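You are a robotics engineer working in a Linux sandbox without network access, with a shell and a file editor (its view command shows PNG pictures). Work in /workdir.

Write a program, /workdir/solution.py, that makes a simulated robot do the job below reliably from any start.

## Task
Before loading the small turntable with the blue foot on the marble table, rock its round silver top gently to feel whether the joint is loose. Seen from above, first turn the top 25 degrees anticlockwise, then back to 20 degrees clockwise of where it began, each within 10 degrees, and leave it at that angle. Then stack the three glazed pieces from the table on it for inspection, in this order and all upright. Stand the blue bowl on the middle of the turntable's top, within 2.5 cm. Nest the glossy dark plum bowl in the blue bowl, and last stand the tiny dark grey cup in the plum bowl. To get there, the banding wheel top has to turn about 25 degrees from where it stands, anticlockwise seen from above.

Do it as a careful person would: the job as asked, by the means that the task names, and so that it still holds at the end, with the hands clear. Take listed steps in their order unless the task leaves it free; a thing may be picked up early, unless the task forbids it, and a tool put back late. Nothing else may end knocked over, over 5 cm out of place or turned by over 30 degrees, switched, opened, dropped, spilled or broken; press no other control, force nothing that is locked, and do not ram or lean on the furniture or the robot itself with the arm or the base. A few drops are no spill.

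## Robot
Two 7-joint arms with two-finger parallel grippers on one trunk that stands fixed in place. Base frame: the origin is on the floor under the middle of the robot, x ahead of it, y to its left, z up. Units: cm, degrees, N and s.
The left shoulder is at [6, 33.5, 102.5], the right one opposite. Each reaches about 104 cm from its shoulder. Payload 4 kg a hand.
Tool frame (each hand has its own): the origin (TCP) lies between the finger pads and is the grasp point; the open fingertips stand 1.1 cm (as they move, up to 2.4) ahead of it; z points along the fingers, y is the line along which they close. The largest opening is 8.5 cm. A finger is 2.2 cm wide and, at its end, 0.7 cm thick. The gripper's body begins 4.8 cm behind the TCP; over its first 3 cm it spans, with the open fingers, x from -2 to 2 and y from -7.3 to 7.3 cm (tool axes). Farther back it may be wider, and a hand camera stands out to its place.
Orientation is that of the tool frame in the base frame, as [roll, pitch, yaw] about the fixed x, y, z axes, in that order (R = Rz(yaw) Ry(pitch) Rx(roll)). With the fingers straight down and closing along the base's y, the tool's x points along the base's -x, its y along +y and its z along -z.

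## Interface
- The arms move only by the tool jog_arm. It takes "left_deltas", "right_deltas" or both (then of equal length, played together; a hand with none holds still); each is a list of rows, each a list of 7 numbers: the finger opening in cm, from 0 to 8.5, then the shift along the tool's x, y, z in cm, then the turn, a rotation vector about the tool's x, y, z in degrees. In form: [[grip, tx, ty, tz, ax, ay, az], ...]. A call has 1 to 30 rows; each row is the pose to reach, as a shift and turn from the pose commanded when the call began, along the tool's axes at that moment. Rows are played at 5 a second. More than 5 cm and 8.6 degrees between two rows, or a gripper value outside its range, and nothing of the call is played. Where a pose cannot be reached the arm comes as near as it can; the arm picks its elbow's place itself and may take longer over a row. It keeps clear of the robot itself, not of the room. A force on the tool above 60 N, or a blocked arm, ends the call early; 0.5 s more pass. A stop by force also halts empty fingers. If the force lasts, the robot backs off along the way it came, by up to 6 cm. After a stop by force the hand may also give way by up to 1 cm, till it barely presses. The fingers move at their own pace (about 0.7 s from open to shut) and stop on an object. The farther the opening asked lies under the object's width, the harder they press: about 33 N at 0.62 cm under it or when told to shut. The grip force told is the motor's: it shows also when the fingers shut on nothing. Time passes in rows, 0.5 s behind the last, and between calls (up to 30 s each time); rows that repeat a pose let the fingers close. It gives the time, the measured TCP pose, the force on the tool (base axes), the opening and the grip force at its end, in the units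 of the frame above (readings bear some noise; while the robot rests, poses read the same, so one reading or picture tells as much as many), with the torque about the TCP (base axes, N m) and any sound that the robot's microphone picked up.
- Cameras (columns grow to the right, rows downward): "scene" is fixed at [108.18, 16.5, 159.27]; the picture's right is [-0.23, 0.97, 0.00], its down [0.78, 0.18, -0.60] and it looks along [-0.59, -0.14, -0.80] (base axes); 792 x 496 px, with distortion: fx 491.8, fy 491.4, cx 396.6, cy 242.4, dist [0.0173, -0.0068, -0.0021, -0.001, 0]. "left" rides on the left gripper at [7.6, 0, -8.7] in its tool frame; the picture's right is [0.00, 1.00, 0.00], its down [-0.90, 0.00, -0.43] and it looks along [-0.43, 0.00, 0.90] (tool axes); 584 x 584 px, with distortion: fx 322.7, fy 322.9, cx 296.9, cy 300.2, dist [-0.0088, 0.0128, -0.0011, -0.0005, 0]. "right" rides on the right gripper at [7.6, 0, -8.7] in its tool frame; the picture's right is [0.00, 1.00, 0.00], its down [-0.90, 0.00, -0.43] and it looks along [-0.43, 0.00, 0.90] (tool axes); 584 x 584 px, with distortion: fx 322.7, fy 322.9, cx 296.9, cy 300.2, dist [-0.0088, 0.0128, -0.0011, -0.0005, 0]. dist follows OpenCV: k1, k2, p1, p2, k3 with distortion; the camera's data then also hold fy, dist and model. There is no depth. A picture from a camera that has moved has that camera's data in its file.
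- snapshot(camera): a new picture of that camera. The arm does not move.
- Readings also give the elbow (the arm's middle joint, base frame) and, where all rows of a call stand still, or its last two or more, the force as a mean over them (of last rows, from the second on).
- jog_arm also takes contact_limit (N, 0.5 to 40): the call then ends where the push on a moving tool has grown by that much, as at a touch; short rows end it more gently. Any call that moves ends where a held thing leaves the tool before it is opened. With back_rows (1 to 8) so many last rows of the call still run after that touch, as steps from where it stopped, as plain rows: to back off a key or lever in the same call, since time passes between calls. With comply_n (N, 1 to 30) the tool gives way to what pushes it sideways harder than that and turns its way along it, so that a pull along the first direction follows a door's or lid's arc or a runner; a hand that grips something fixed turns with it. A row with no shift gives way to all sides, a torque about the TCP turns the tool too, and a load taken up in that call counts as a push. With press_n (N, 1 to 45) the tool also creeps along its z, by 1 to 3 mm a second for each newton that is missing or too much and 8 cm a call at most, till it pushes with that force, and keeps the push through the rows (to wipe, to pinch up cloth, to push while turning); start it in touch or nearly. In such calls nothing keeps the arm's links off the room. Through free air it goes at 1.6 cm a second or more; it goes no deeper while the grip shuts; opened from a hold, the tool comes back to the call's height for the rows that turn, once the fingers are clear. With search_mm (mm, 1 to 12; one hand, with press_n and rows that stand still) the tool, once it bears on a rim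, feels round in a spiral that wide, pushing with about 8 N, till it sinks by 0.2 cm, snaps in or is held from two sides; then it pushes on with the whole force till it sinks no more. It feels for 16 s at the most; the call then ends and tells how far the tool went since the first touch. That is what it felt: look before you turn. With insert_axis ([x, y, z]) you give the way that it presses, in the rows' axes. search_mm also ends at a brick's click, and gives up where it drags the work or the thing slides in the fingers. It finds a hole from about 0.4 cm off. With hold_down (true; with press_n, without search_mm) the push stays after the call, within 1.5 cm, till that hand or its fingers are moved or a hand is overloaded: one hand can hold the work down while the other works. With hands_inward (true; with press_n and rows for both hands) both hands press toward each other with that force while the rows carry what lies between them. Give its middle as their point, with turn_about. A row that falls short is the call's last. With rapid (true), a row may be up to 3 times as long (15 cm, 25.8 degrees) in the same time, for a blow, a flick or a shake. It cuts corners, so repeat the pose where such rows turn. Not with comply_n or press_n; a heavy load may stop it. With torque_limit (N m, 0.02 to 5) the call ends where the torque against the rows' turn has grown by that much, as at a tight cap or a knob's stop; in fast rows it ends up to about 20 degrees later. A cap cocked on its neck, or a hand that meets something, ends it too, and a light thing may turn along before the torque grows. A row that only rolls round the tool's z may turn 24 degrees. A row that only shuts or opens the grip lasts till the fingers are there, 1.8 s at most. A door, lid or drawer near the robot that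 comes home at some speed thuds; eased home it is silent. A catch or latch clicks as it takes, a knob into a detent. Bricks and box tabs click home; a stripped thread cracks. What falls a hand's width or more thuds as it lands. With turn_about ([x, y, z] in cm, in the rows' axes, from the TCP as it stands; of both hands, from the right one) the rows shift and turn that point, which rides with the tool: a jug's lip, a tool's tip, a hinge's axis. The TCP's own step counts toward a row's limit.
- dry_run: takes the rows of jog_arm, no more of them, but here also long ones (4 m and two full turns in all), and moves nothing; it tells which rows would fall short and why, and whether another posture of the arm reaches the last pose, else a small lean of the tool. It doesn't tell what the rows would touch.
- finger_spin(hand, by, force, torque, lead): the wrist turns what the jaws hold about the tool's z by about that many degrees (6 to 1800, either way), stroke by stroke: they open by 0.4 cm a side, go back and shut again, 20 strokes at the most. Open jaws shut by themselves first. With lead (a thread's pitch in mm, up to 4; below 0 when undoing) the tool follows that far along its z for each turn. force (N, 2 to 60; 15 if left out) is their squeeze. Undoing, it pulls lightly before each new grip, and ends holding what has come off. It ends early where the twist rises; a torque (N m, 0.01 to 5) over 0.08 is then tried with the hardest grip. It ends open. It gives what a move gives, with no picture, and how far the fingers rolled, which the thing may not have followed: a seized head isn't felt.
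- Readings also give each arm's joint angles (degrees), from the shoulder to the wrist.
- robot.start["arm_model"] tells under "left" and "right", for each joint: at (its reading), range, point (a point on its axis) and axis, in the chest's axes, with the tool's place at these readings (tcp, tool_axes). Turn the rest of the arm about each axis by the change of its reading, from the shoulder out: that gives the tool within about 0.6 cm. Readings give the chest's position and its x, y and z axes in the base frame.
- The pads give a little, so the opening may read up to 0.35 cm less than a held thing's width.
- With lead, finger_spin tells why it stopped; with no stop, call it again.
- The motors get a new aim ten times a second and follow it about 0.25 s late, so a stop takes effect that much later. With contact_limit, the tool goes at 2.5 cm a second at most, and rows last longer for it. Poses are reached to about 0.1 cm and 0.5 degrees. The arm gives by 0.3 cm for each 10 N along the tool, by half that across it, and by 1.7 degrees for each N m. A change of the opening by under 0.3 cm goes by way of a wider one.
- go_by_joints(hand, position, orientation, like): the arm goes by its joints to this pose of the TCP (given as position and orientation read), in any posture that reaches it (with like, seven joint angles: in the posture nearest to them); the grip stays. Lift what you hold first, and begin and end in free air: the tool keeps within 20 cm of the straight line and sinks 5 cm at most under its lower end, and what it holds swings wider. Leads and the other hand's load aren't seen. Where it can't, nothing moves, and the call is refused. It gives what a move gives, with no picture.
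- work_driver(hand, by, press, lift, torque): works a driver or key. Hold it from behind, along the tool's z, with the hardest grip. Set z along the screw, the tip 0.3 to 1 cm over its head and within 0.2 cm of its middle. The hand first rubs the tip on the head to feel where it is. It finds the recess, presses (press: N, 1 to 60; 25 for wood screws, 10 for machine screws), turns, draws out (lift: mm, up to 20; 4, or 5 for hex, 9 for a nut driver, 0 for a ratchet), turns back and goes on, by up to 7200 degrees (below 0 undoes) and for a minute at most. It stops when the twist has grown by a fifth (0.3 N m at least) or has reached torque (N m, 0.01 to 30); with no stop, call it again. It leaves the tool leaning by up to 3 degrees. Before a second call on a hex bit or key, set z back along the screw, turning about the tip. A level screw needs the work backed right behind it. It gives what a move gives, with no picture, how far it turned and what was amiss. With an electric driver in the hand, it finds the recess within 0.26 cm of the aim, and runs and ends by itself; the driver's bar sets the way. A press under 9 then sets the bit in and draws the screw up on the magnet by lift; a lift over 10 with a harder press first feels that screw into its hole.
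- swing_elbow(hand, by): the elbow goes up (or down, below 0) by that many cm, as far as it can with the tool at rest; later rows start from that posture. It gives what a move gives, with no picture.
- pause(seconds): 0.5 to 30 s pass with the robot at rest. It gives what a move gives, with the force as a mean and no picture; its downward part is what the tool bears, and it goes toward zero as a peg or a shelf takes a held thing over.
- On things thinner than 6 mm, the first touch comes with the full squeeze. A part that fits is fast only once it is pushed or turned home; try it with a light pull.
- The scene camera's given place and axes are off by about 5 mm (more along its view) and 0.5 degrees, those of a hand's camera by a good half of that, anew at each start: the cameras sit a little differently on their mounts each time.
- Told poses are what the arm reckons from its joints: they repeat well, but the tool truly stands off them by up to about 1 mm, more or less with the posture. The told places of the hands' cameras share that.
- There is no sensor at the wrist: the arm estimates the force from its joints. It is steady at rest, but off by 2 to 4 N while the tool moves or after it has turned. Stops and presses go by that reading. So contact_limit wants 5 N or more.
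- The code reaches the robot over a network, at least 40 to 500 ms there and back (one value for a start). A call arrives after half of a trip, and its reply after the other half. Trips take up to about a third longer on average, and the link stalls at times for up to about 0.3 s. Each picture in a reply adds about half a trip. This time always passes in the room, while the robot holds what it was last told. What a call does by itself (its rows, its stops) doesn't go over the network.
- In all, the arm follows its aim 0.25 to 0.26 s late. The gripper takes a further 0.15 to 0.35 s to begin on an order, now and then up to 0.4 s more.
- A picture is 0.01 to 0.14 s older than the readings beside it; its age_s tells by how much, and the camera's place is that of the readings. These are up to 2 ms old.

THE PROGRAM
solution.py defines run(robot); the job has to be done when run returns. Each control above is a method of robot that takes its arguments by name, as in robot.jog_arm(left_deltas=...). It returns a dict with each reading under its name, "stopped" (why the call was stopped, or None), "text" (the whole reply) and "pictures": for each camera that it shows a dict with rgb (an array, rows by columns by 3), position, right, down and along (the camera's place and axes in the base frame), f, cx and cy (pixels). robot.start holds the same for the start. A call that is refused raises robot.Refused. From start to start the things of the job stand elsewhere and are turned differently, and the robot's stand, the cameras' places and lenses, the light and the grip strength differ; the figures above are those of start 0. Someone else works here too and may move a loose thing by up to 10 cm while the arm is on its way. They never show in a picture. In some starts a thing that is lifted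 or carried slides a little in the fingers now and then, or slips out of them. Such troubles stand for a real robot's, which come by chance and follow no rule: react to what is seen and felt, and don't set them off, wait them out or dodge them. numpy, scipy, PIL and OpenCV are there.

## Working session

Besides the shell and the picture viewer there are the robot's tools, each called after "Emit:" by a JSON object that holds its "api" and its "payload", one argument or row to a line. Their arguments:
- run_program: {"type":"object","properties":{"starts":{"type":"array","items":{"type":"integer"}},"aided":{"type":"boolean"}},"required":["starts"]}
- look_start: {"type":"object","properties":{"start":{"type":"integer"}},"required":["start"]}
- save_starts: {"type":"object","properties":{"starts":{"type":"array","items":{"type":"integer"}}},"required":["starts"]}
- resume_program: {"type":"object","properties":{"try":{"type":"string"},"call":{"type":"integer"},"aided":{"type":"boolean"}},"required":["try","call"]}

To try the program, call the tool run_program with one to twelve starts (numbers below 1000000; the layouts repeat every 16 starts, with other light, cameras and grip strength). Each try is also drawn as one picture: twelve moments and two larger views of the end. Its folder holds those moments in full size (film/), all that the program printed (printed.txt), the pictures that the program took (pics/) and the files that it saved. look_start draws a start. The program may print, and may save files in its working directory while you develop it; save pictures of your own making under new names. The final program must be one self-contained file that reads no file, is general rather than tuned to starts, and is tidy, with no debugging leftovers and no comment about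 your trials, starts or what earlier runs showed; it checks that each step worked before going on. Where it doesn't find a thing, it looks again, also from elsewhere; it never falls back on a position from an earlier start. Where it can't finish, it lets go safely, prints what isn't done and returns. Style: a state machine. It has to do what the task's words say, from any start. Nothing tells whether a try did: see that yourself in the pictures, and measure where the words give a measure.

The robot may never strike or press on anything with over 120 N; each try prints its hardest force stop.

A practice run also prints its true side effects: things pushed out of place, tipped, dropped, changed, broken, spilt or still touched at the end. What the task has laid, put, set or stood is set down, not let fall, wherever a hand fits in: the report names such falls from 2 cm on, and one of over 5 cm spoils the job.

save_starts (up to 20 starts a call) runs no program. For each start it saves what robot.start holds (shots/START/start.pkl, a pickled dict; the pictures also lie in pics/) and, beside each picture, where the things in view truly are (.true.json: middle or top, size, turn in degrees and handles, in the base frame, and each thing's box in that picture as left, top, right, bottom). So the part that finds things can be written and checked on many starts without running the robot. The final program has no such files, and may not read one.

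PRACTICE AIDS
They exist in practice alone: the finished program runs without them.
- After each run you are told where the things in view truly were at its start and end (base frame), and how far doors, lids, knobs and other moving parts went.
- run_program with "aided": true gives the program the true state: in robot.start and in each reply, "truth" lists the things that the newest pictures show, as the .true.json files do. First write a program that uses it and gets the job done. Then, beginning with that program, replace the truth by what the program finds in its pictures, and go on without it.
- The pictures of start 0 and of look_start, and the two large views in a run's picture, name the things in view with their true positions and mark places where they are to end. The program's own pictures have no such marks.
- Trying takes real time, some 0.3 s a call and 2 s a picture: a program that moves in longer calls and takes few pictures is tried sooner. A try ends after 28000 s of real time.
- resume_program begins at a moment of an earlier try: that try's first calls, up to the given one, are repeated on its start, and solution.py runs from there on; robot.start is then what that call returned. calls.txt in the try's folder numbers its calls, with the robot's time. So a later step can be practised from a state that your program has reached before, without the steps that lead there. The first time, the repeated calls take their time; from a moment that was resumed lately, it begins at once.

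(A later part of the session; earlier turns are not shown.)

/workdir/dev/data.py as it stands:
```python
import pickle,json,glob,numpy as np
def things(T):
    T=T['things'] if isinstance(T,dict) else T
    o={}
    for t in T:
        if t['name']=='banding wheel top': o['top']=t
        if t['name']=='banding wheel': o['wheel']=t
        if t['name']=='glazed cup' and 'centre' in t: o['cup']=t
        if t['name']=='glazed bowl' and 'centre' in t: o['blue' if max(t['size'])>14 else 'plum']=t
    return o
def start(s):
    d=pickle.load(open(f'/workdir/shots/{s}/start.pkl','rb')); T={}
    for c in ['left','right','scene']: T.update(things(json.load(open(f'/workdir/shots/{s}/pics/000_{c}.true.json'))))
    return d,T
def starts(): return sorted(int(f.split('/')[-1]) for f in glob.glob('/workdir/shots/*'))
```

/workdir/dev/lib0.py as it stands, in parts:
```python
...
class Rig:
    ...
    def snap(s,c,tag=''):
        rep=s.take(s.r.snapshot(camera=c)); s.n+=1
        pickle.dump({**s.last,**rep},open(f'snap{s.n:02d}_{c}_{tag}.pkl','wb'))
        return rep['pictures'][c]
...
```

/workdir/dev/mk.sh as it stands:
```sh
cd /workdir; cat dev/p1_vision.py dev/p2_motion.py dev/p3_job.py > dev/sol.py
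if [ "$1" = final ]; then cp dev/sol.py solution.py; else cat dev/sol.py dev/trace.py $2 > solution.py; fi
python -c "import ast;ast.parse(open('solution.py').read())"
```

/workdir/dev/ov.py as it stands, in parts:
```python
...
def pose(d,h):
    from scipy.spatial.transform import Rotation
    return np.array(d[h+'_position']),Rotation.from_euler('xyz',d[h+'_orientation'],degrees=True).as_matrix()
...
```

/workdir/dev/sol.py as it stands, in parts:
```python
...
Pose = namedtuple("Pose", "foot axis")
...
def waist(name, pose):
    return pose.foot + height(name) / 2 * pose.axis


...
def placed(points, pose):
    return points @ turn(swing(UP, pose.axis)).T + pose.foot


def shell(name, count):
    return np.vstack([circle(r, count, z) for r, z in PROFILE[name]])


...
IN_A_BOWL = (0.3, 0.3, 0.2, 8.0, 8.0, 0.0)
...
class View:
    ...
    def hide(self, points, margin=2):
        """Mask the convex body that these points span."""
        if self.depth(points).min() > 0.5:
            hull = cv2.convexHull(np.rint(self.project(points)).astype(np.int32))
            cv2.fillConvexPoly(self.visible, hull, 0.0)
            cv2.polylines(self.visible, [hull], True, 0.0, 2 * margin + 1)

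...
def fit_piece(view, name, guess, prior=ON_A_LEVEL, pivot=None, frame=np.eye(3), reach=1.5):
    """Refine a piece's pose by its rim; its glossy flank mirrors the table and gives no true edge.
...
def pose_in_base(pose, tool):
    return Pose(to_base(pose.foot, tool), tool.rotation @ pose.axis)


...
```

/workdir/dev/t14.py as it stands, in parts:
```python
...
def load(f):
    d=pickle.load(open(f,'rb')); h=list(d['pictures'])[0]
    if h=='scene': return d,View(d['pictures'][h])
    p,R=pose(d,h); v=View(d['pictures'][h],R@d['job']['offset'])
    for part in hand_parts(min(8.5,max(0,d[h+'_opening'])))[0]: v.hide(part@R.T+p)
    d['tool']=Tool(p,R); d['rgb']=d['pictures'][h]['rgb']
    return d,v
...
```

```bash
cd /workdir; cat dev/p2_motion.py; cat dev/trace.py
```

```text
# ---------------------------------------------------------------- moving

Tool = namedtuple("Tool", "position rotation")

SHOULDER = np.array([6.0, 33.5, 102.5])
HAND_CAMERA = np.array([7.6, 0.0, -8.7])
WRIST_TO_TCP = 30.95
STRETCH = (28.0, 71.3)  # Least and most distance from shoulder to wrist.
WIDE_OPEN = 8.5

# Steps per row.
BRISK, STEADY, SLOW, CREEP = 3.0, 1.8, 0.5, 0.15


class Snag(Exception):
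    """A step did not go as it should."""


def facing(camera_bearing, pointing=-UP):
    """The tool's rotation with its camera on that side, then tipped to point that way."""
    across = heading(camera_bearing)
    return turn(swing(-UP, pointing)) @ np.c_[across, np.cross(-UP, across), -UP]


def attitude(rotation):
    """The reverse of facing: the camera's bearing, and the tip as a rotation vector."""
    tip = swing(-UP, rotation[:, 2])
    return bearing(turn(-tip) @ rotation[:, 0]), tip


def shifted(tool, shift):
    return Tool(tool.position + shift, tool.rotation)


def backed(tool, distance):
    return shifted(tool, -distance * tool.rotation[:, 2])


def overhead(tool):
    return shifted(tool, UP * max(FREE_Z - tool.position[2], 0.0))


def to_base(points, tool):
    return points @ tool.rotation.T + tool.position


def pose_in_tool(pose, tool):
    return Pose((pose.foot - tool.position) @ tool.rotation, pose.axis @ tool.rotation)


def pose_in_base(pose, tool):
    return Pose(to_base(pose.foot, tool), tool.rotation @ pose.axis)


class Arm:
    """One arm with its gripper and camera. Both arms share the newest readings."""

    def __init__(self, robot, readings, name):
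        self.robot, self.readings, self.name = robot, readings, name
        self.side = 1 if name == "left" else -1
        self.shoulder = SHOULDER * [1, self.side, 1]
        self.grip = WIDE_OPEN
        self.camera_offset, self.offset_support = np.zeros(3), 0.8

    def call(self, control, **arguments):
        reply = getattr(self.robot, control)(**arguments)
        self.readings.update(reply)
        return reply

    def reading(self, key):
        return np.asarray(self.readings[f"{self.name}_{key}"], float)

    @property
    def tool(self):
        rotation = Rotation.from_euler("xyz", self.reading("orientation"), degrees=True)
        return Tool(self.reading("position"), rotation.as_matrix())

    @property
    def opening(self):
        return float(np.clip(self.reading("opening"), 0.0, WIDE_OPEN))

    def to_wrist(self, tool):
        return backed(tool, WRIST_TO_TCP).position - self.shoulder

    def roll(self, tool):
        """About the angle of the last joint in that pose."""
        return self.side * wrap(bearing(self.to_wrist(tool)) - attitude(tool.rotation)[0])

    def strain(self, tool):
        """How awkward a pose is for the arm; infinite where it is out of reach."""
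        stretch, roll = np.linalg.norm(self.to_wrist(tool)), self.roll(tool)
        if not STRETCH[0] <= stretch <= STRETCH[1] or abs(roll) > 155:
            return np.inf
        return 3 * ramp(stretch, 40.0, STRETCH[0]) + 0.5 * ramp(stretch, 68.0, STRETCH[1]) + abs(roll - 110) / 90

    def within_reach(self, tool):
        """The pose, drawn level toward the shoulder as far as the arm's length demands."""
        wrist = self.to_wrist(tool)
        excess = np.linalg.norm(flat(wrist)) - np.sqrt(STRETCH[1] ** 2 - wrist[2] ** 2)
        return shifted(tool, -max(excess, 0.0) * unit(flat(wrist)))

    def jog(self, rows, **options):
        """Play rows of a shift and a turn; tells why the call was stopped, if it was."""
        deltas = [[float(value) for value in (self.grip, *row)] for row in rows]
        return self.call("jog_arm", **{f"{self.name}_deltas": deltas}, **options)["stopped"]

    def path(self, goal, step):
        """Poses along a straight, eased line to the goal, turning the way that the last joint allows."""
        start = self.tool
        (first, first_tip), (last, last_tip) = attitude(start.rotation), attitude(goal.rotation)
        roll = wrap(self.roll(goal) - self.roll(start))
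        if abs(roll) > 30.0:
            roll = self.roll(goal) - self.reading("joint angles")[6]
        about = wrap(bearing(self.to_wrist(goal)) - bearing(self.to_wrist(start))) - self.side * roll
        spin = about + wrap(last - first - about)
        degrees = abs(spin) + np.linalg.norm(last_tip - first_tip)
        rows = max(np.linalg.norm(goal.position - start.position) / step, degrees / min(8.0, 2.0 + 2.5 * step))
        shares = np.linspace(0.0, 1.0, int(1.4 * rows) + 2)[1:]
        shares -= 0.4 * np.sin(2 * np.pi * shares) / (2 * np.pi)
        return [Tool(start.position + share * (goal.position - start.position),
                     turn(first_tip + share * (last_tip - first_tip)) @ facing(first + share * spin))
                for share in shares]

    def follow(self, poses, **options):
        """Go through these poses; tells why the arm was stopped, if it was."""
        while poses:
            origin, leg, poses = self.tool, poses[:22], poses[22:]
            stopped = self.jog([(*(position - origin.position) @ origin.rotation,
                                 *Rotation.from_matrix(origin.rotation.T @ rotation).as_rotvec(degrees=True))
                                for position, rotation in leg], **options)
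            if stopped:
                return stopped
        return None

    def travel(self, poses):
        stopped = self.follow(poses)
        if stopped or np.linalg.norm(self.tool.position - poses[-1].position) > 1.0:
            raise Snag(f"the {self.name} arm did not get where it should: {stopped or 'it fell short'}")

    def move(self, goal, step=BRISK):
        """Go straight to the goal through free air."""
        self.travel(self.path(goal, step))

    def move_near(self, goal, step=BRISK):
        """Like move, but bend the way toward the shoulder wherever it is out of reach."""
        self.travel([self.within_reach(pose) for pose in self.path(goal, step)])

    def feel(self, goal, step, force, leeway):
        """Go toward the goal; tells whether the tool met something, as it may within the last leeway cm.

        The force reading can jump in free air, so an earlier stop counts only if it comes again and again.
        """
        for _ in range(3):
            stopped = self.follow(self.path(goal, step), contact_limit=force)
            if np.linalg.norm(self.tool.position - goal.position) <= leeway:
                return bool(stopped)
        raise Snag(f"the {self.name} hand met something sooner than it should")

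        self.grip = opening
        self.jog([np.zeros(6)] * 3)

    def look(self):
        picture = self.call("snapshot", camera=self.name)["pictures"][self.name]
        if self.opening > 8.0:
            offset, support = camera_offset(View(picture), *self.tool, self.opening)
            if support > self.offset_support:
                self.camera_offset, self.offset_support = offset, support
        view = View(picture, self.tool.rotation @ self.camera_offset)
        for part in hand_parts(self.opening)[0]:
            view.hide(to_base(part, self.tool))
        return view

    def hide_in(self, view):
        """Mask this arm in the picture of another camera."""
        for part in sum(hand_parts(self.opening), []):
            view.hide(to_base(part, self.tool), margin=4)
        joints = [self.shoulder, self.reading("elbow"), backed(self.tool, WRIST_TO_TCP).position]
        cube = np.array(list(product((-5.0, 5.0), repeat=3)))
        for near, far in zip(joints, joints[1:]):
            view.hide(np.vstack([near + cube, far + cube]))


# ---------------------------------------------------------------- choosing a grasp

Jaws = namedtuple("Jaws", "ready squeeze firm release")  # Openings; under firm, the piece is sliding out.
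Grasp = namedtuple("Grasp", "arm tool jaws use")
Cylinder = namedtuple("Cylinder", "top radius")

ACROSS_THE_CUP = Jaws(7.0, 3.8, 4.25, 5.8)

# For a pinch at the rim: the wall's radius, its flare, how deep the fingertips go, and the openings.
PINCH = {
    "blue": (6.9, 16.0, 2.3, Jaws(4.0, 0.0, 0.1, 4.0)),
    "plum": (6.2, 13.0, 1.25, Jaws(4.0, 0.0, 0.1, 3.0)),
    "cup": (2.05, 0.0, 2.0, Jaws(2.2, 0.0, 0.1, 2.2)),
}

# With more slant than this the hand would meet the stack, or the table, when it sets the piece on it.
STACK_SLANT = {"blue": 45, "plum": 0, "cup": 20}
TABLE_SLANT = 55

# The hand comes straight down, and then goes the last bit along its fingers: (distance back, height) on that way.
LEAD_IN = 5.0
WAY_IN = ((LEAD_IN, 10.0), (LEAD_IN, 5.0), (LEAD_IN, 0.0), (LEAD_IN / 2, 0.0), (0.0, 0.0))


class Use(Enum):
    """What can be done with a piece in some grasp, and its cost. All but the first need another grasp after."""

    STACK = 0.0
    STAND_ASIDE = 8.0
    LAY_ASIDE = 16.0


def fallen_holds(pose):
    """Ways to hold the fallen cup across its body, told as by standing_holds."""
    towards = np.arange(0.0, 360.0, 15.0) if lean(pose.axis) > 135.0 else [bearing(pose.axis)]
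    for toward, side, tip in product(towards, (0, 180), range(-50, 51, 10)):
        tool = Tool(pose.foot + 2.6 * pose.axis, facing(toward + side, tipped(toward + 180.0, tip)))
        yield backed(tool, 1.1), ACROSS_THE_CUP, lean(pose.axis) - tip, abs(tip) / 12 + (tip / 60) ** 2


def standing_holds(name, pose):
    """Ways to hold a piece: the tool's pose, the openings, the slant about the closing line, and a cost."""
    frame = turn(swing(UP, pose.axis))
    slants = (0, 10, -10, 20, -20, 30, -30, 45, -45)
    wall, flare, depth, jaws = PINCH[name]
    for inward in bearing(pose.axis) + np.arange(0.0, 360.0, 15.0):
        rim = placed(UP * height(name) - wall * heading(inward), pose)
        cost = 5.0 if name == "cup" else abs(wrap(inward)) / 60
        for side, (slant, extra) in product((90, -90), [(0, 5), (0, 10), *((slant, 0) for slant in slants)]):
            rotation = frame @ facing(inward + side, tipped(inward, flare + extra)) @ turn([0, slant, 0])
            yield backed(Tool(rim, rotation), tip_reach(WALL) - depth), jaws, slant, cost + extra / 5
        for slant in slants if name == "cup" else ():
            rotation = frame @ facing(inward) @ turn([0, slant, 0])
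            yield backed(Tool(pose.foot + 2.8 * pose.axis, rotation), 0.9), ACROSS_THE_CUP, slant, 0.0


def nested_holds(holds):
    """Of these ways to hold the cup, those that fit into the bowls: plumb, with the fingers barely open."""
    return [(tool, jaws._replace(ready=jaws.release), slant, cost) for tool, jaws, slant, cost in holds
            if jaws is ACROSS_THE_CUP and lean(-tool.rotation[:, 2]) < 1.0]


@lru_cache
def hand_points(opening):
    """Points that fill the hand, in the tool frame."""
    shares = np.linspace(0.0, 1.0, 4)
    weights = np.array([np.einsum("i,j,k->ijk", *([1 - s, s] for s in triple)).ravel()
                        for triple in product(shares, repeat=3)])
    return np.vstack([weights @ part for part in sum(hand_parts(opening), [])])


def clearance(points, cylinders):
    """The least distance from the points to any of these upright cylinders."""
    gaps = [np.hypot(np.maximum(np.linalg.norm(points[:, :2] - top[:2], axis=1) - size, 0.0),
                     np.maximum(points[:, 2] - top[2], 0.0)).min() for top, size in cylinders]
    return min(gaps, default=np.inf)


class Clutter:
    """The other things on the table. A point may lie in one unless some picture shows none behind it."""

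    def __init__(self, views, wheel, cup):
        self.maps = []
        for view in views:
            view.hide(wheel + circle(WHEEL_RADIUS + 1.0, 24))
            table = cv2.erode(view.tabletop() * view.visible, np.ones((7, 7), np.uint8))
            known = np.maximum.reduce([view.likeness(stuff) for stuff in ("pale", "blue", "plum", "clay")])
            marks = table * (known < 0.5)
            if cup is not None:
                body = placed(shell("cup", 12) * 1.5 - UP, cup)
                cv2.fillConvexPoly(marks, cv2.convexHull(view.project(body).astype(np.int32)), 0.0)
            marks = cv2.dilate(cv2.erode(marks, np.ones((3, 3), np.uint8)), np.ones((19, 19), np.uint8))
            self.maps.append((view, 1.0 - cv2.blur(marks, (11, 11))))

    def risk(self, points):
        """The share of the points that may lie in or next to a thing."""
        doubt = np.prod([1.0 - view.at(free, points) for view, free in self.maps], axis=0)
        return np.mean(doubt * (points[:, 2] < FREE_Z))


def choose_grasp(arms, name, pose, cylinders, clutter):
    """The least awkward grasp that an arm reaches with room to spare, or None."""
    options = []
    holds = fallen_holds(pose) if fallen(pose) else standing_holds(name, pose)
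    if name == "cup" and pose.foot[2] > TABLE_Z + WHEEL_HEIGHT:
        holds, cylinders = nested_holds(holds), []
    for (tool, jaws, slant, cost), arm in product(holds, arms):
        use = (Use.STACK if abs(slant) <= STACK_SLANT[name]
               else Use.STAND_ASIDE if abs(slant) <= TABLE_SLANT else Use.LAY_ASIDE)
        cost += use.value + abs(slant) / 12 + arm.strain(tool) + abs(pose.foot[1] - arm.shoulder[1]) / 10
        if abs(slant) <= LYING_LEAN + TABLE_SLANT:
            options.append((cost, Grasp(arm, tool, jaws, use)))
    best, least = None, np.inf
    for cost, grasp in sorted(options, key=lambda option: option[0]):
        if cost >= least:
            break
        hand = hand_points(grasp.jaws.ready)
        swept = np.vstack([to_base(hand, backed(grasp.tool, back)) + UP * rise for back, rise in WAY_IN])
        room = clearance(swept, cylinders)
        if room > 0.6 and swept[:, 2].min() > TABLE_Z + 0.5:
            cost += 3 * ramp(room, 2.5, 0.6) + 6 * np.log1p(120 * clutter.risk(swept))
            if cost < least:
                best, least = grasp, cost
    return best


def easiest_hold(arm, held, foot, axes, crowding=lambda points: 0.0):
    """The easiest tool pose that has the held piece with its foot at that place, along one of these axes."""
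    def cost(tool):
        return (arm.strain(tool) + abs(arm.roll(tool) - arm.roll(arm.tool)) / 120 + lean(-tool.rotation[:, 2])
                + crowding(to_base(hand_points(WIDE_OPEN), tool)))

    now = arm.tool.rotation
    rotations = [turn(axis * degrees) @ turn(swing(now @ held.axis, axis)) @ now
                 for axis, degrees in product(axes, range(0, 360, 10))]
    return min((Tool(foot - rotation @ held.foot, rotation) for rotation in rotations), key=cost)


def spare_place(view, name, near, arm, cylinders):
    """A roomy, bare place on the table close to a given one and in easy reach, or None."""
    places = grid(*WORK_AREA, 2.0, near[2])
    pattern = np.vstack([circle(r, 16) for r in np.linspace(1.0, radius(name) + 4.0, 4)])
    bare = mean_at(view, view.likeness("pale") * view.tabletop(), places, pattern) > 0.98
    roomy = [place for place in places[bare] if 45.0 < span(place, arm.shoulder) < 68.0
             and clearance(place[None], cylinders) > radius(name) + 8.0]
    return min(roomy, key=lambda place: span(place, near) + span(place, arm.shoulder), default=None)


# ======== development tracing (not part of the final program)
import pickle as _pk, time as _time, traceback as _tb
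np.set_printoptions(precision=2, suppress=True, linewidth=250)
_LOG = open('log.txt', 'w'); _T = {}; _J = []
def _log(*a): print(*a, file=_LOG, flush=True)
def _things(T):
    T = T['things'] if isinstance(T, dict) else T
    o = {}
    for t in T:
        if t['name'] == 'banding wheel top': o['top'] = t
        if t['name'] == 'banding wheel': o['wheel'] = t
        if t['name'] == 'glazed cup' and 'centre' in t: o['cup'] = t
        if t['name'] == 'glazed bowl' and 'centre' in t: o['blue' if max(t['size']) > 14 else 'plum'] = t
    return o
class _Spy:
    def __init__(s, r): s.r = r; s.start = r.start; s.Refused = r.Refused; s.n = 0; s.last = dict(r.start); s.seen = {}
    def __getattr__(s, c):
        def f(**k):
            s.n += 1
            rep = getattr(s.r, c)(**k); s.last.update(rep); l = s.last
            if rep.get('truth'): _T.update(_things(rep['truth']))
            h = 'left' if 'left_deltas' in k or k.get('camera') == 'left' or k.get('hand') == 'left' else 'right'
            o = f"  {s.n} {c[:4]} {k.get('camera', h)[0]} t={l['time_s']}"
            if c != 'snapshot':
                o += f" P={l[h+'_position']} o={l[h+'_opening']} F={l[h+'_contact_force']} J6,7={l[h+'_joint angles'][5:]}"
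            for n, t in _T.items():
                v = t.get('now') if n == 'top' else (t['centre'], t.get('yaw'), t.get('tilt'))
                if s.seen.get(n) != v: o += f" {n}={v}"
                s.seen[n] = v
            _log(o.replace(', ', ','), (rep.get('stopped') or '')[:90])
            if c == 'snapshot':
                j = _J[0]
                _pk.dump({**l, 'pictures': {k['camera']: rep['pictures'][k['camera']]}, 'T': dict(_T), 'job': dict(wheel=j.wheel, piece=j.piece, held=j.held and tuple(j.held), offset=j.arm.camera_offset,
                    stack={a: tuple(b) for a, b in j.stack.items()}, loose={a: tuple(b) for a, b in j.loose.items()})}, open(f"snap{s.n:03d}_{k['camera']}_{_J[1]}-{j.piece}.pkl", 'wb'))
            return rep
        return f
def _err(n, p):
    c = p.foot + p.axis * height(n) / 2
    return f"{n}@{c} lean {lean(p.axis):.1f}" + (f" err {c - _T[n]['centre']} true {_T[n]['tilt']}" if n in _T else '')
def _wrap(name, after):
    g = getattr(Job, name)
    def f(self, *a):
        if name.upper() in State.__members__: _J[1] = name.replace('_', ''); _log(name.upper(), self.piece)
        try: r = g(self, *a)
        except Exception as e:
            if name.upper() in State.__members__: _log('!! SNAG', name, repr(e))
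            raise
        if after: _log('    >', name, after(self, r))
        return r
    setattr(Job, name, f)
for _s in State: _wrap(_s.name.lower(), None)
_wrap('read_wheel', lambda j, r: f"{j.wheel} angle {j.angle}" + (f" true {_T['top']['now'] - 90:.1f} " if 'top' in _T else ' ') + ' | '.join(_err(n, p) for n, p in j.stack.items()))
_wrap('read_hold', lambda j, r: f"{j.held.foot} " + _err(j.piece, pose_in_base(j.held, j.arm.tool)))
_wrap('read_seat', lambda j, r: f"{r} {j.seat()}")
_wrap('follow_piece', lambda j, r: f"{r} " + _err(j.piece, j.loose[j.piece]))
_cg = choose_grasp
def choose_grasp(arms, name, pose, cyl, clutter):
    t = _time.process_time(); g = _cg(arms, name, pose, cyl, clutter)
    if g:
        pts = to_base(hand_points(g.jaws.ready), g.tool); b, tip = attitude(g.tool.rotation)
        _log(f"    > grasp {g.arm.name} {g.jaws.ready} cam {b:.0f} tip {np.linalg.norm(tip):.0f} inward {bearing(pose.foot - g.tool.position):.0f} roll {g.arm.roll(g.tool):.0f} stretch {np.linalg.norm(g.arm.to_wrist(g.tool)):.1f} fit {g.use is Use.STACK or "F" + g.use.name} room {clearance(pts, cyl):.1f} risk {clutter.risk(pts):.4f} {_time.process_time() - t:.1f}s", _err(name, pose))
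    return g
def run(robot):
    j = Job(_Spy(robot)); _J[:] = [j, '']
    try: j.run()
    except Exception: _log(_tb.format_exc()); raise
    _log('END', j.undone(), {n: (t['centre'], t.get('tilt'), t.get('now')) for n, t in _T.items()})
```

```bash
cd /workdir; awk '/FIND_PIECE cup/{f=1} f' runs/028_start235/log.txt | cut -c1-260 | head -90
```

```text
FIND_PIECE cup
  81 snap s t=147.6 
  82 jog_ r t=152.6 P=[39.84,-35.99,110.04] o=8.51 F=[-1.0,0.8,-0.2] J6,7=[88.4,113.6] 
  83 jog_ l t=157.7 P=[52.46,20.89,110.06] o=8.51 F=[-0.2,2.2,-0.7] J6,7=[96.5,6.1] 
  84 jog_ l t=161.3 P=[59.68,11.82,109.86] o=8.51 F=[1.2,2.5,-1.6] J6,7=[112.1,-70.5] 
  85 snap l t=161.3 
APPROACH cup
    > grasp left 2.2 cam -150 tip 10 inward -62 roll 129 stretch 69.7 fit True room 1.3 risk 0.0000 0.3s cup@[66.84  4.2  78.3 ] lean 0.0 err [-0.16  0.    0.  ] true 0
  86 jog_ l t=166.9 P=[61.99,9.11,103.36] o=2.2 F=[1.3,1.7,-0.4] J6,7=[105.2,48.5] 
  87 jog_ l t=170.8 P=[63.17,7.78,98.97] o=2.2 F=[1.2,-0.7,1.1] J6,7=[100.9,123.8] 
  88 jog_ l t=173.5 P=[66.67,6.53,85.96] o=2.2 F=[1.2,-0.5,1.6] J6,7=[90.2,125.3] 
  89 snap l t=173.5 
    > follow_piece True cup@[66.95  4.15 78.3 ] lean 0.0 err [-0.05 -0.05 -0.  ] true 0
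PICK_UP cup
  90 jog_ l t=177.3 P=[65.91,5.98,80.93] o=2.2 F=[-0.4,-0.1,-0.7] J6,7=[82.2,124.5] 
  91 snap l t=177.3 
    > follow_piece False cup@[66.95  4.15 78.3 ] lean 0.0 err [-0.05 -0.05 -0.  ] true 0
  92 jog_ l t=180.1 P=[66.48,6.23,84.38] o=2.2 F=[-0.1,0.6,-0.6] J6,7=[87.7,125.0] 
  93 jog_ l t=182.1 P=[63.09,7.57,99.06] o=2.2 F=[0.1,-0.7,-0.3] J6,7=[101.7,123.5] 
FIND_PIECE cup
  94 snap s t=182.1 
  95 jog_ l t=187.3 P=[60.95,10.11,105.7] o=8.51 F=[-1.7,3.2,-1.9] J6,7=[106.0,5.5] 
  96 jog_ l t=191.2 P=[59.6,11.97,110.03] o=8.51 F=[-0.6,3.0,-2.2] J6,7=[112.3,-70.6] 
  97 snap l t=191.2 
APPROACH cup
    > grasp left 2.2 cam -150 tip 10 inward -62 roll 129 stretch 69.7 fit True room 1.3 risk 0.0000 0.3s cup@[66.85  4.22 78.3 ] lean 0.0 err [-0.15  0.02  0.  ] true 0
  98 jog_ l t=196.8 P=[62.09,9.05,103.31] o=2.2 F=[-0.4,1.4,-1.7] J6,7=[105.7,48.3] 
  99 jog_ l t=200.6 P=[63.17,7.88,98.98] o=2.2 F=[0.3,-0.3,0.5] J6,7=[101.4,124.1] 
  100 jog_ l t=203.4 P=[66.68,6.46,85.87] o=2.2 F=[-0.2,0.7,-0.2] J6,7=[89.6,125.8] 
  101 snap l t=203.4 
    > follow_piece True cup@[66.92  4.13 78.3 ] lean 0.0 err [-0.08 -0.07 -0.  ] true 0
PICK_UP cup
  102 jog_ l t=206.9 P=[65.95,5.98,80.97] o=2.2 F=[-0.3,-0.1,0.2] J6,7=[81.8,125.1] 
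  103 snap l t=206.9 
    > follow_piece False cup@[66.92  4.13 78.3 ] lean 0.0 err [-0.08 -0.07 -0.  ] true 0
  104 jog_ l t=209.7 P=[66.45,6.27,84.47] o=2.2 F=[-0.4,0.1,-0.4] J6,7=[87.2,125.5] 
  105 jog_ l t=211.7 P=[63.18,7.46,99.05] o=2.2 F=[0.6,-0.6,0.0] J6,7=[102.1,123.9] 
FIND_PIECE cup
  106 snap s t=211.7 
  107 jog_ l t=217.0 P=[61.1,10.2,105.7] o=8.48 F=[0.0,1.6,-1.1] J6,7=[106.6,6.5] 
  108 jog_ l t=220.8 P=[59.61,11.91,110.0] o=8.48 F=[-0.1,2.3,-2.4] J6,7=[112.1,-70.8] 
  109 snap l t=220.8 
APPROACH cup
    > grasp left 2.2 cam -150 tip 10 inward -62 roll 129 stretch 69.7 fit True room 1.3 risk 0.0000 0.3s cup@[66.85  4.22 78.3 ] lean 0.0 err [-0.15  0.02  0.  ] true 0
  110 jog_ l t=226.4 P=[62.01,9.03,103.3] o=2.2 F=[0.1,2.4,-0.5] J6,7=[105.7,48.0] 
  111 jog_ l t=230.2 P=[63.22,7.73,98.93] o=2.2 F=[-0.2,-0.7,0.3] J6,7=[100.8,123.8] 
  112 jog_ l t=233.0 P=[66.55,6.49,85.92] o=2.2 F=[0.2,-0.9,0.5] J6,7=[89.3,125.7] 
  113 snap l t=233.0 
    > follow_piece True cup@[66.95  4.14 78.3 ] lean 0.0 err [-0.05 -0.06 -0.  ] true 0
PICK_UP cup
  114 jog_ l t=236.8 P=[66.05,5.97,80.94] o=2.16 F=[-0.4,0.4,0.1] J6,7=[82.8,125.7] 
  115 snap l t=236.8 
    > follow_piece True cup@[67.03  4.17 78.3 ] lean 0.0 err [ 0.03 -0.03 -0.  ] true 0
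  116 jog_ l t=238.7 P=[66.06,5.98,80.99] o=0.85 F=[-0.3,0.7,-0.2] J6,7=[82.8,125.7] cup=([66.8,4.1,78.4],-89.0,4) 
  117 jog_ l t=240.5 P=[65.99,5.93,83.05] o=0.85 F=[0.1,0.9,-0.3] J6,7=[85.2,125.6] cup=([66.7,4.1,80.5],-89.0,4) 
LIFT cup
  118 snap l t=240.5 
    > read_hold [-0.88 -2.01  4.91] cup@[67.    4.2  80.36] lean 0.4 err [ 0.3   0.1  -0.14] true 4
  119 jog_ l t=243.9 P=[62.96,7.14,98.6] o=0.85 F=[0.2,0.8,-1.0] J6,7=[101.2,124.0] cup=([63.7,5.3,96.0],-89.0,4) 
  120 snap l t=243.9 
    > read_hold [-0.88 -2.01  4.98] cup@[63.95  5.4  95.84] lean 0.4 err [ 0.25  0.1  -0.16] true 4
CARRY cup
  121 jog_ l t=246.4 P=[53.59,2.58,98.54] o=0.85 F=[-0.3,-0.1,-0.1] J6,7=[83.7,106.3] cup=([54.7,0.9,96.0],-79.0,3) 
SET_DOWN cup
  122 snap l t=246.4 cup=([54.7,0.9,96.0],-79.0,4) 
    > read_hold [-0.88 -2.    4.9 ] cup@[54.89  1.08 95.86] lean 0.1 err [ 0.19  0.18 -0.14] true 4
    > read_seat True [55.02  1.07 83.77]
  123 jog_ l t=249.2 P=[53.65,2.55,91.72] o=0.85 F=[0.2,0.5,-0.6] J6,7=[73.6,106.7] cup=([54.8,0.9,89.2],-79.0,4) 
  124 snap l t=249.2 cup=([54.7,0.9,89.2],-79.0,4) 
    > read_hold [-0.83 -2.03  5.08] cup@[54.9   0.97 88.87] lean 0.4 err [ 0.2   0.07 -0.33] true 4
  125 jog_ l t=254.4 P=[53.77,2.58,89.21] o=0.85 F=[0.2,-1.1,-1.0] J6,7=[70.2,107.7] cup=([54.8,0.9,86.7],-79.0,4) 
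  126 jog_ l t=257.1 P=[53.74,2.67,88.63] o=0.85 F=[-0.4,1.0,2.0] J6,7=[69.4,107.8] top=71.4 blue=([55.2,1.1,85.6],-141.0,0) cup=([54.8,1.0,86.1],-79.0,4) stopped in row 10 (left hand): the force on the tool changed by as much as was asked; the 
  127 jog_ l t=258.6 P=[53.74,2.67,88.63] o=2.29 F=[-0.1,0.8,1.5] J6,7=[69.4,107.8] cup=([54.8,0.9,86.0],-83.0,0) 
  128 jog_ l t=261.2 P=[54.29,3.09,92.09] o=2.29 F=[0.1,0.1,-0.1] J6,7=[74.7,108.0] 
  129 jog_ l t=262.6 P=[54.23,3.1,99.02] o=2.29 F=[-0.8,0.5,0.0] J6,7=[85.0,107.2] 
INSPECT None
  130 jog_ l t=264.6 P=[50.02,-2.47,97.94] o=8.51 F=[0.3,-1.2,-0.4] J6,7=[73.2,85.0] 
  131 snap l t=264.6 
    > read_wheel [54.96  0.91 82.4 ] angle -21.0 true -18.6 blue@[55.03  1.   85.55] lean 0.0 err [-0.17 -0.1  -0.05] true 0 | plum@[54.92  0.86 85.96] lean 1.7 err [-0.28 -0.24  0.06] true 0 | cup@[54.53  0.8  86.02] lean 2.9 err [-0.27 -0.1   0.02] true 0
FINISH None
  132 jog_ l t=269.6 P=[40.19,36.06,109.98] o=8.51 F=[0.5,-0.2,0.0] J6,7=[83.6,141.0] 
END [] {'top': ([55.0, 1.0, 81.7], None, 71.4), 'blue': ([55.2, 1.1, 85.6], 0, None), 'plum': ([55.2, 1.1, 85.9], 0, None), 'cup': ([54.8, 0.9, 86.0], 0, None), 'wheel': ([55.0, 1.0, 78.1], 0, None)}
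```

```bash
cd /workdir; awk '/FIND_PIECE cup/{f=1} f' runs/028_start236/log.txt | cut -c1-260 | head -50; cat dev/t21.py dev/t14.py
```

```text
FIND_PIECE cup
  79 snap s t=149.1 
  80 jog_ r t=154.4 P=[40.03,-36.08,109.9] o=8.47 F=[0.5,-0.4,-1.0] J6,7=[83.7,129.7] 
  81 jog_ l t=157.1 P=[58.68,30.22,110.05] o=8.53 F=[-1.0,1.6,-1.4] J6,7=[72.4,125.8] 
  82 snap l t=157.1 
APPROACH cup
    > grasp left 7.0 cam -105 tip 0 inward 0 roll 106 stretch 56.0 fit True room 20.3 risk 0.0000 0.1s cup@[61.44 34.27 78.3 ] lean 0.0 err [-0.16 -0.03  0.  ] true 0
  83 jog_ l t=160.4 P=[61.47,34.41,98.91] o=7.04 F=[-3.4,-0.4,2.1] J6,7=[77.6,102.6] 
  84 jog_ l t=163.5 P=[61.43,34.22,84.77] o=7.04 F=[-2.1,-1.9,0.3] J6,7=[57.2,100.7] 
  85 snap l t=163.5 
    > follow_piece True cup@[61.5  34.24 78.3 ] lean 0.0 err [-0.1  -0.06 -0.  ] true 0
PICK_UP cup
  86 jog_ l t=167.4 P=[61.45,34.24,79.62] o=7.04 F=[0.7,0.7,1.6] J6,7=[50.7,100.0] 
  87 snap l t=167.4 
    > follow_piece True cup@[61.51 34.27 78.3 ] lean 0.0 err [-0.09 -0.03 -0.  ] true 0
  88 jog_ l t=170.0 P=[61.47,34.23,79.66] o=4.73 F=[-0.2,0.3,1.1] J6,7=[50.7,100.0] 
  89 jog_ l t=171.9 P=[61.49,34.25,81.66] o=4.73 F=[2.2,-1.0,0.0] J6,7=[53.1,101.1] cup=([61.6,34.3,80.3],85.0,0) 
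LIFT cup
  90 snap l t=171.9 
    > read_hold [-0.05 -0.    3.66] cup@[61.51 34.29 80.3 ] lean 0.1 err [-0.09 -0.01 -0.  ] true 0
  91 jog_ l t=175.5 P=[61.48,34.22,97.87] o=4.73 F=[2.4,-0.1,-0.5] J6,7=[76.2,102.1] cup=([61.6,34.3,96.5],85.0,0) 
  92 snap l t=175.5 
    > read_hold [-0.09  0.03  3.76] cup@[61.48 34.28 96.41] lean 0.6 err [-0.12 -0.02 -0.09] true 0
CARRY cup
  93 jog_ l t=181.0 P=[56.06,4.25,97.81] o=4.73 F=[2.1,0.0,-0.9] J6,7=[80.3,99.1] cup=([56.1,4.3,96.5],54.0,1) 
  94 jog_ l t=183.4 P=[54.32,-4.49,97.94] o=4.73 F=[0.6,0.4,-1.8] J6,7=[84.9,100.6] cup=([54.4,-4.5,96.6],44.0,1) 
SET_DOWN cup
  95 snap l t=183.4 
    > read_hold [-0.07  0.01  3.67] cup@[54.35 -4.46 96.57] lean 0.3 err [-0.05  0.04 -0.03] true 1
    > read_seat False [54.45 -4.5  84.  ]
PUT_BACK cup
  96 jog_ l t=184.8 P=[54.32,-4.47,97.97] o=4.73 F=[2.5,0.5,-2.4] J6,7=[84.9,100.6] 
  97 jog_ l t=189.9 P=[59.84,25.45,97.78] o=4.73 F=[0.9,0.1,-1.4] J6,7=[75.4,100.6] cup=([59.9,25.5,96.4],76.0,1) 
  98 jog_ l t=192.3 P=[61.45,34.25,97.74] o=4.73 F=[1.1,-0.9,-0.1] J6,7=[75.8,102.7] cup=([61.5,34.3,96.4],85.0,0) 
  99 jog_ l t=195.0 P=[61.59,34.3,85.7] o=4.73 F=[1.6,-1.1,0.2] J6,7=[58.4,101.3] cup=([61.7,34.3,84.4],84.0,0) 
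  100 jog_ l t=199.1 P=[61.48,34.29,79.69] o=4.73 F=[-0.2,0.6,-2.1] J6,7=[50.6,100.1] cup=([61.6,34.3,78.3],85.0,0) 
  101 jog_ l t=200.8 P=[61.45,34.24,79.78] o=5.81 F=[0.4,0.8,-0.7] J6,7=[51.1,99.8] cup=([61.5,34.3,78.3],85.0,0) 
  102 jog_ l t=203.5 P=[61.52,34.27,83.25] o=5.81 F=[0.5,1.6,-0.1] J6,7=[55.6,100.1] 
  103 jog_ l t=205.8 P=[61.51,34.27,99.1] o=5.81 F=[-0.8,1.0,-1.8] J6,7=[78.5,102.0] 
FIND_WHEEL cup
  104 jog_ l t=208.8 P=[39.99,36.07,109.9] o=8.47 F=[-0.6,0.3,-3.3] J6,7=[83.3,139.0] 
  105 snap s t=208.8 
  106 jog_ r t=213.3 P=[51.13,-2.55,109.89] o=8.47 F=[0.4,-0.2,0.0] J6,7=[83.6,110.3] 
  107 snap r t=213.3 
INSPECT cup
  108 jog_ r t=215.5 P=[49.02,-5.2,97.98] o=8.47 F=[1.6,1.5,1.2] J6,7=[60.0,113.3] 
  109 snap r t=215.5 
    > read_wheel [54.91 -4.06 82.4 ] angle -21.0 true -19.8 blue@[55.   -4.13 85.55] lean 0.0 err [-0.1  -0.03 -0.05] true 0 | plum@[54.64 -4.36 86.2 ] lean 5.3 err [-0.26 -0.06  0.1 ] true 5
  110 snap r t=215.5 
FIND_PIECE cup
from t14 import *
ims=[]
for f in sys.argv[1:]:
    d,v=load(glob.glob('runs/'+f+'*')[0])
    im=cv2.resize((np.clip(v.rgb,0,1)**.6*255)[...,::-1].astype(np.uint8),(450,450)); cv2.putText(im,f,(4,16),0,.5,(0,160,0),2); ims.append(im)
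sheet(ims,3 if len(ims) in (3,5,6,9) else 4)
from ov import *
from data import *
from sol import *
def load(f):
    d=pickle.load(open(f,'rb')); h=list(d['pictures'])[0]
    if h=='scene': return d,View(d['pictures'][h])
    p,R=pose(d,h); v=View(d['pictures'][h],R@d['job']['offset'])
    for part in hand_parts(min(8.5,max(0,d[h+'_opening'])))[0]: v.hide(part@R.T+p)
    d['tool']=Tool(p,R); d['rgb']=d['pictures'][h]['rgb']
    return d,v
if __name__=='__main__':
  ims=[]
  for r in sys.argv[1:]:
    fs=sorted(glob.glob(f'runs/{r}/snap*inspect*.pkl'))
    for f in fs[1:4]:
        d,v=load(f); W=np.array([*d['T']['top']['centre'][:2],82.4])
        px=v.project(grid(*around(W,9),0.04,82.4)).reshape(451,451,2)
        im=(np.clip(sample(v.rgb,px),0,1)**.6*255).astype(np.uint8)[...,::-1].copy(); cv2.putText(im,str(d['T']['top']['now']),(5,20),0,.6,(0,200,0),2)
        if f==fs[2]: ims.append(cv2.resize(d['rgb'][...,::-1],(451,451)))
        ims.append(im)
  sheet(ims,4)
```

```bash
cd /workdir; ls runs/028_start235 | grep -E 'snap(091|103|115)'; ls runs/028_start236 | grep -E 'snap095'; awk '/FIND_PIECE cup/{f++} f>=2' runs/028_start236/log.txt | cut -c1-220 | grep -n -E 'read_seat|snap|END'; (cd /workdir; python dev/t21.py 028_start235/snap091 028_start235/snap115 028_start236/snap095)
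```

```text
snap091_left_pickup-cup.pkl
snap103_left_pickup-cup.pkl
snap115_left_pickup-cup.pkl
snap095_left_setdown-cup.pkl
2:  111 snap s t=215.5 
5:  114 snap l t=223.2 
10:  117 snap l t=229.9 
14:  119 snap l t=233.7 
19:  122 snap l t=237.8 cup=([61.4,34.4,80.3],85.0,0) 
22:  124 snap l t=241.4 
28:  127 snap l t=249.2 cup=([54.4,-4.5,96.5],44.0,1) 
30:    > read_seat True [54.52 -4.32 83.98]
32:  129 snap l t=252.3 cup=([54.7,-4.2,89.4],44.0,0) 
41:  136 snap l t=267.5 
45:END [] {'top': ([55.0, -4.0, 81.7], None, 70.6), 'blue': ([55.1, -4.1, 85.6], 0, None), 'plum': ([54.9, -4.3, 86.1], 5, None), 'cup': ([54.7, -4.3, 86.2], 5, None), 'wheel': ([55.0, -4.0, 78.1], 0, None)}
```

View /workdir/v/m.png

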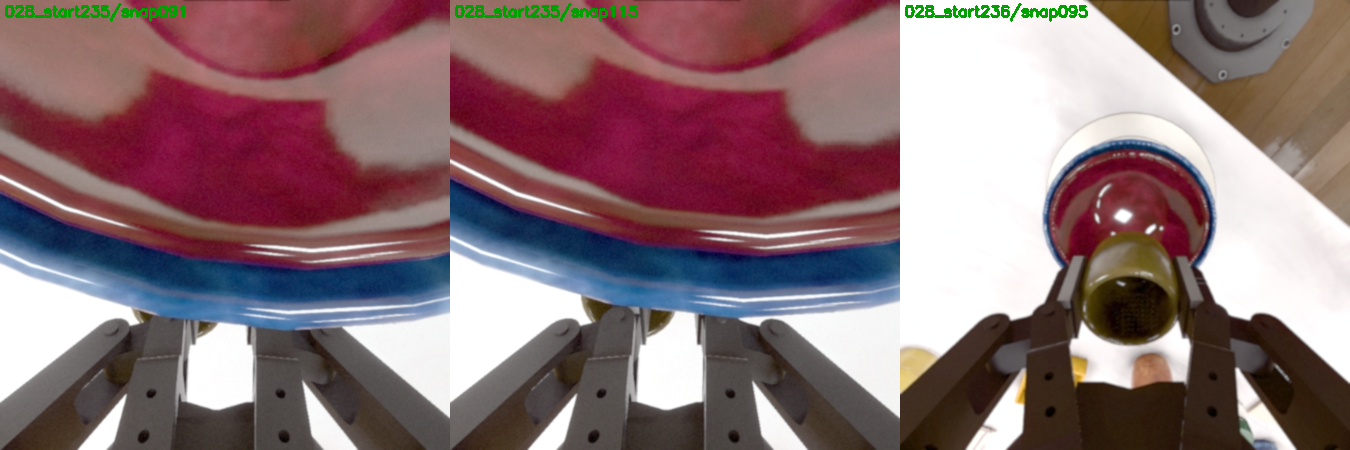

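```bash
cd /workdir; bash dev/mk.sh dev; cat > dev/t40.py <<'E'
from t14 import *
import re
rows=[]
for f in sorted(glob.glob('runs/0[12]*/snap*setdown*.pkl')):
    n=int(re.search(r'snap(\d+)',f).group(1))
    prev=glob.glob(f[:f.index('snap')]+f'snap{n-2:03d}*setdown*')
    if prev: continue
    d,v=load(f); j=d['job']
    if not j['stack'] or not j['held'] or j['piece'] is None: continue
    v.hide(placed(shell(j['piece'],36),pose_in_base(Pose(*j['held']),d['tool'])),margin=4)
    name,p=list(j['stack'].items())[-1]
    a=fit_piece(v,name,Pose(*p)); b=fit_piece(v,name,Pose(*p),IN_A_BOWL); c=fit_piece(v,'bowls',Pose(*j['stack']['blue']))
    t=d['T'].get(name)
    def e(q): return np.round((waist(name,q)-t['centre'])[:2],2) if t else None
    sh=c.pose.foot-j['stack']['blue'][0]
    rows.append((a.support,f[5:26],name,round(a.seen,2),'inbowl',round(b.support,2),'bowls',round(c.support,2),round(c.seen,2),'tilt',t and t['tilt'],e(a.pose),e(Pose(p[0]+sh,p[1]))))
rows.sort(key=lambda r:r[0])
for r in rows[:25]: print(round(r[0],2),*r[1:])
print(len(rows), 'bowls min', sorted(r[7] for r in rows)[:10])
for k in (-2,-1):
  for nm in('blue','plum'):
    E=np.array([np.linalg.norm(r[k]) for r in rows if r[k] is not None and r[2]==nm]); print(k,nm,E.mean(),E.max(),len(E))
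E
python dev/t40.py
```

```text
0.0 017_start211/snap092_ plum 0.0 inbowl 0.0 bowls 0.0 0.0 tilt 0 [-0.16 -0.04] [-0.16 -0.04]
0.0 018_start211/snap035_ plum 0.0 inbowl 0.0 bowls 0.0 0.0 tilt 0 [-0.24 -0.1 ] [-0.24 -0.1 ]
0.0 019_start9/snap155_le plum 0.0 inbowl 0.0 bowls 0.0 0.0 tilt 0 [-0.29 -0.19] [-0.29 -0.19]
0.0 019_start9/snap187_le plum 0.0 inbowl 0.0 bowls 0.0 0.0 tilt 0 [-0.29 -0.19] [-0.29 -0.19]
0.0 022_start0/snap135_le plum 0.0 inbowl 0.0 bowls 0.0 0.0 tilt 0 [-0.13 -0.2 ] [-0.13 -0.2 ]
0.0 025_start5/snap027_ri plum 0.0 inbowl 0.0 bowls 0.0 0.0 tilt 0 [-0.27  0.06] [-0.27  0.06]
0.0 025_start5/snap058_ri plum 0.0 inbowl 0.0 bowls 0.0 0.0 tilt 0 [-0.27  0.06] [-0.27  0.06]
0.59 028_start236/snap095_ plum 0.68 inbowl 0.84 bowls 0.98 0.66 tilt 5 [-0.08 -0.07] [-0.21  0.01]
0.61 028_start236/snap127_ plum 0.67 inbowl 0.86 bowls 0.98 0.66 tilt 5 [-0.2   0.09] [-0.23  0.04]
0.66 028_start225/snap098_ plum 0.69 inbowl 0.65 bowls 0.99 0.69 tilt 0 [-0.1   0.14] [-0.12 -0.09]
0.69 028_start235/snap122_ plum 0.67 inbowl 0.76 bowls 1.0 0.7 tilt 0 [-0.23 -0.13] [-0.28 -0.13]
0.71 028_start237/snap086_ plum 0.69 inbowl 0.83 bowls 0.73 0.71 tilt 1 [-0.17  0.69] [-0.28  0.65]
0.73 026_start211/snap018_ plum 0.68 inbowl 0.81 bowls 1.0 0.69 tilt 0 [-0.01  0.04] [-0.05 -0.08]
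0.73 014_start217/snap094_ plum 0.61 inbowl 0.87 bowls 0.97 0.61 tilt 7 [-0.06 -0.16] [-0.14 -0.12]
0.74 028_start232/snap087_ plum 0.71 inbowl 0.71 bowls 0.99 0.7 tilt 0 [-0.03 -0.27] [-0.11 -0.25]
0.74 018_start211/snap057_ plum 0.7 inbowl 0.71 bowls 0.99 0.71 tilt 0 [0.04 0.  ] [-0.18 -0.14]
0.75 027_start4/snap211_le plum 0.68 inbowl 0.79 bowls 1.0 0.69 tilt 0 [ 0.03 -0.11] [-0.24 -0.3 ]
0.75 020_start14/snap053_l plum 0.55 inbowl 0.78 bowls 1.0 0.57 tilt 0 [-0.12 -0.21] [-0.17 -0.14]
0.76 028_start238/snap089_ plum 0.54 inbowl 0.78 bowls 1.0 0.56 tilt 0 [-0.18 -0.25] [-0.27 -0.19]
0.77 027_start4/snap180_le plum 0.7 inbowl 0.8 bowls 0.99 0.71 tilt 0 [0.08 0.01] [-0.1  -0.08]
0.77 014_start214/snap083_ plum 0.68 inbowl 0.8 bowls 1.0 0.7 tilt 0 [ 0.03 -0.03] [-0.05 -0.1 ]
0.78 019_start12/snap144_l plum 0.7 inbowl 0.65 bowls 0.98 0.69 tilt 0 [-0.15 -0.16] [-0.1  -0.21]
0.78 028_start231/snap097_ plum 0.68 inbowl 0.93 bowls 0.98 0.68 tilt 6 [-0.13 -0.15] [-0.16 -0.19]
0.78 024_start3/snap018_le plum 0.69 inbowl 0.93 bowls 1.0 0.69 tilt 4 [-0.06 -0.09] [-0.06 -0.17]
0.79 027_start15/snap235_l plum 0.71 inbowl 0.84 bowls 0.99 0.74 tilt 0 [-0.03  0.06] [-0.28 -0.  ]
140 bowls min [0.0, np.float64(0.0), np.float64(0.0), 0.0, np.float64(0.0), np.float64(0.0), 0.0, np.float64(0.73), np.float64(0.93), np.float64(0.95)]
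-2 blue 0.1948801529098707 0.35341194094144585 66
-2 plum 0.19747185786083338 0.7106335201775947 74
-1 blue 0.1949383152938058 0.35341194094144585 66
-1 plum 0.24624939357727593 0.7077428911688198 74
```

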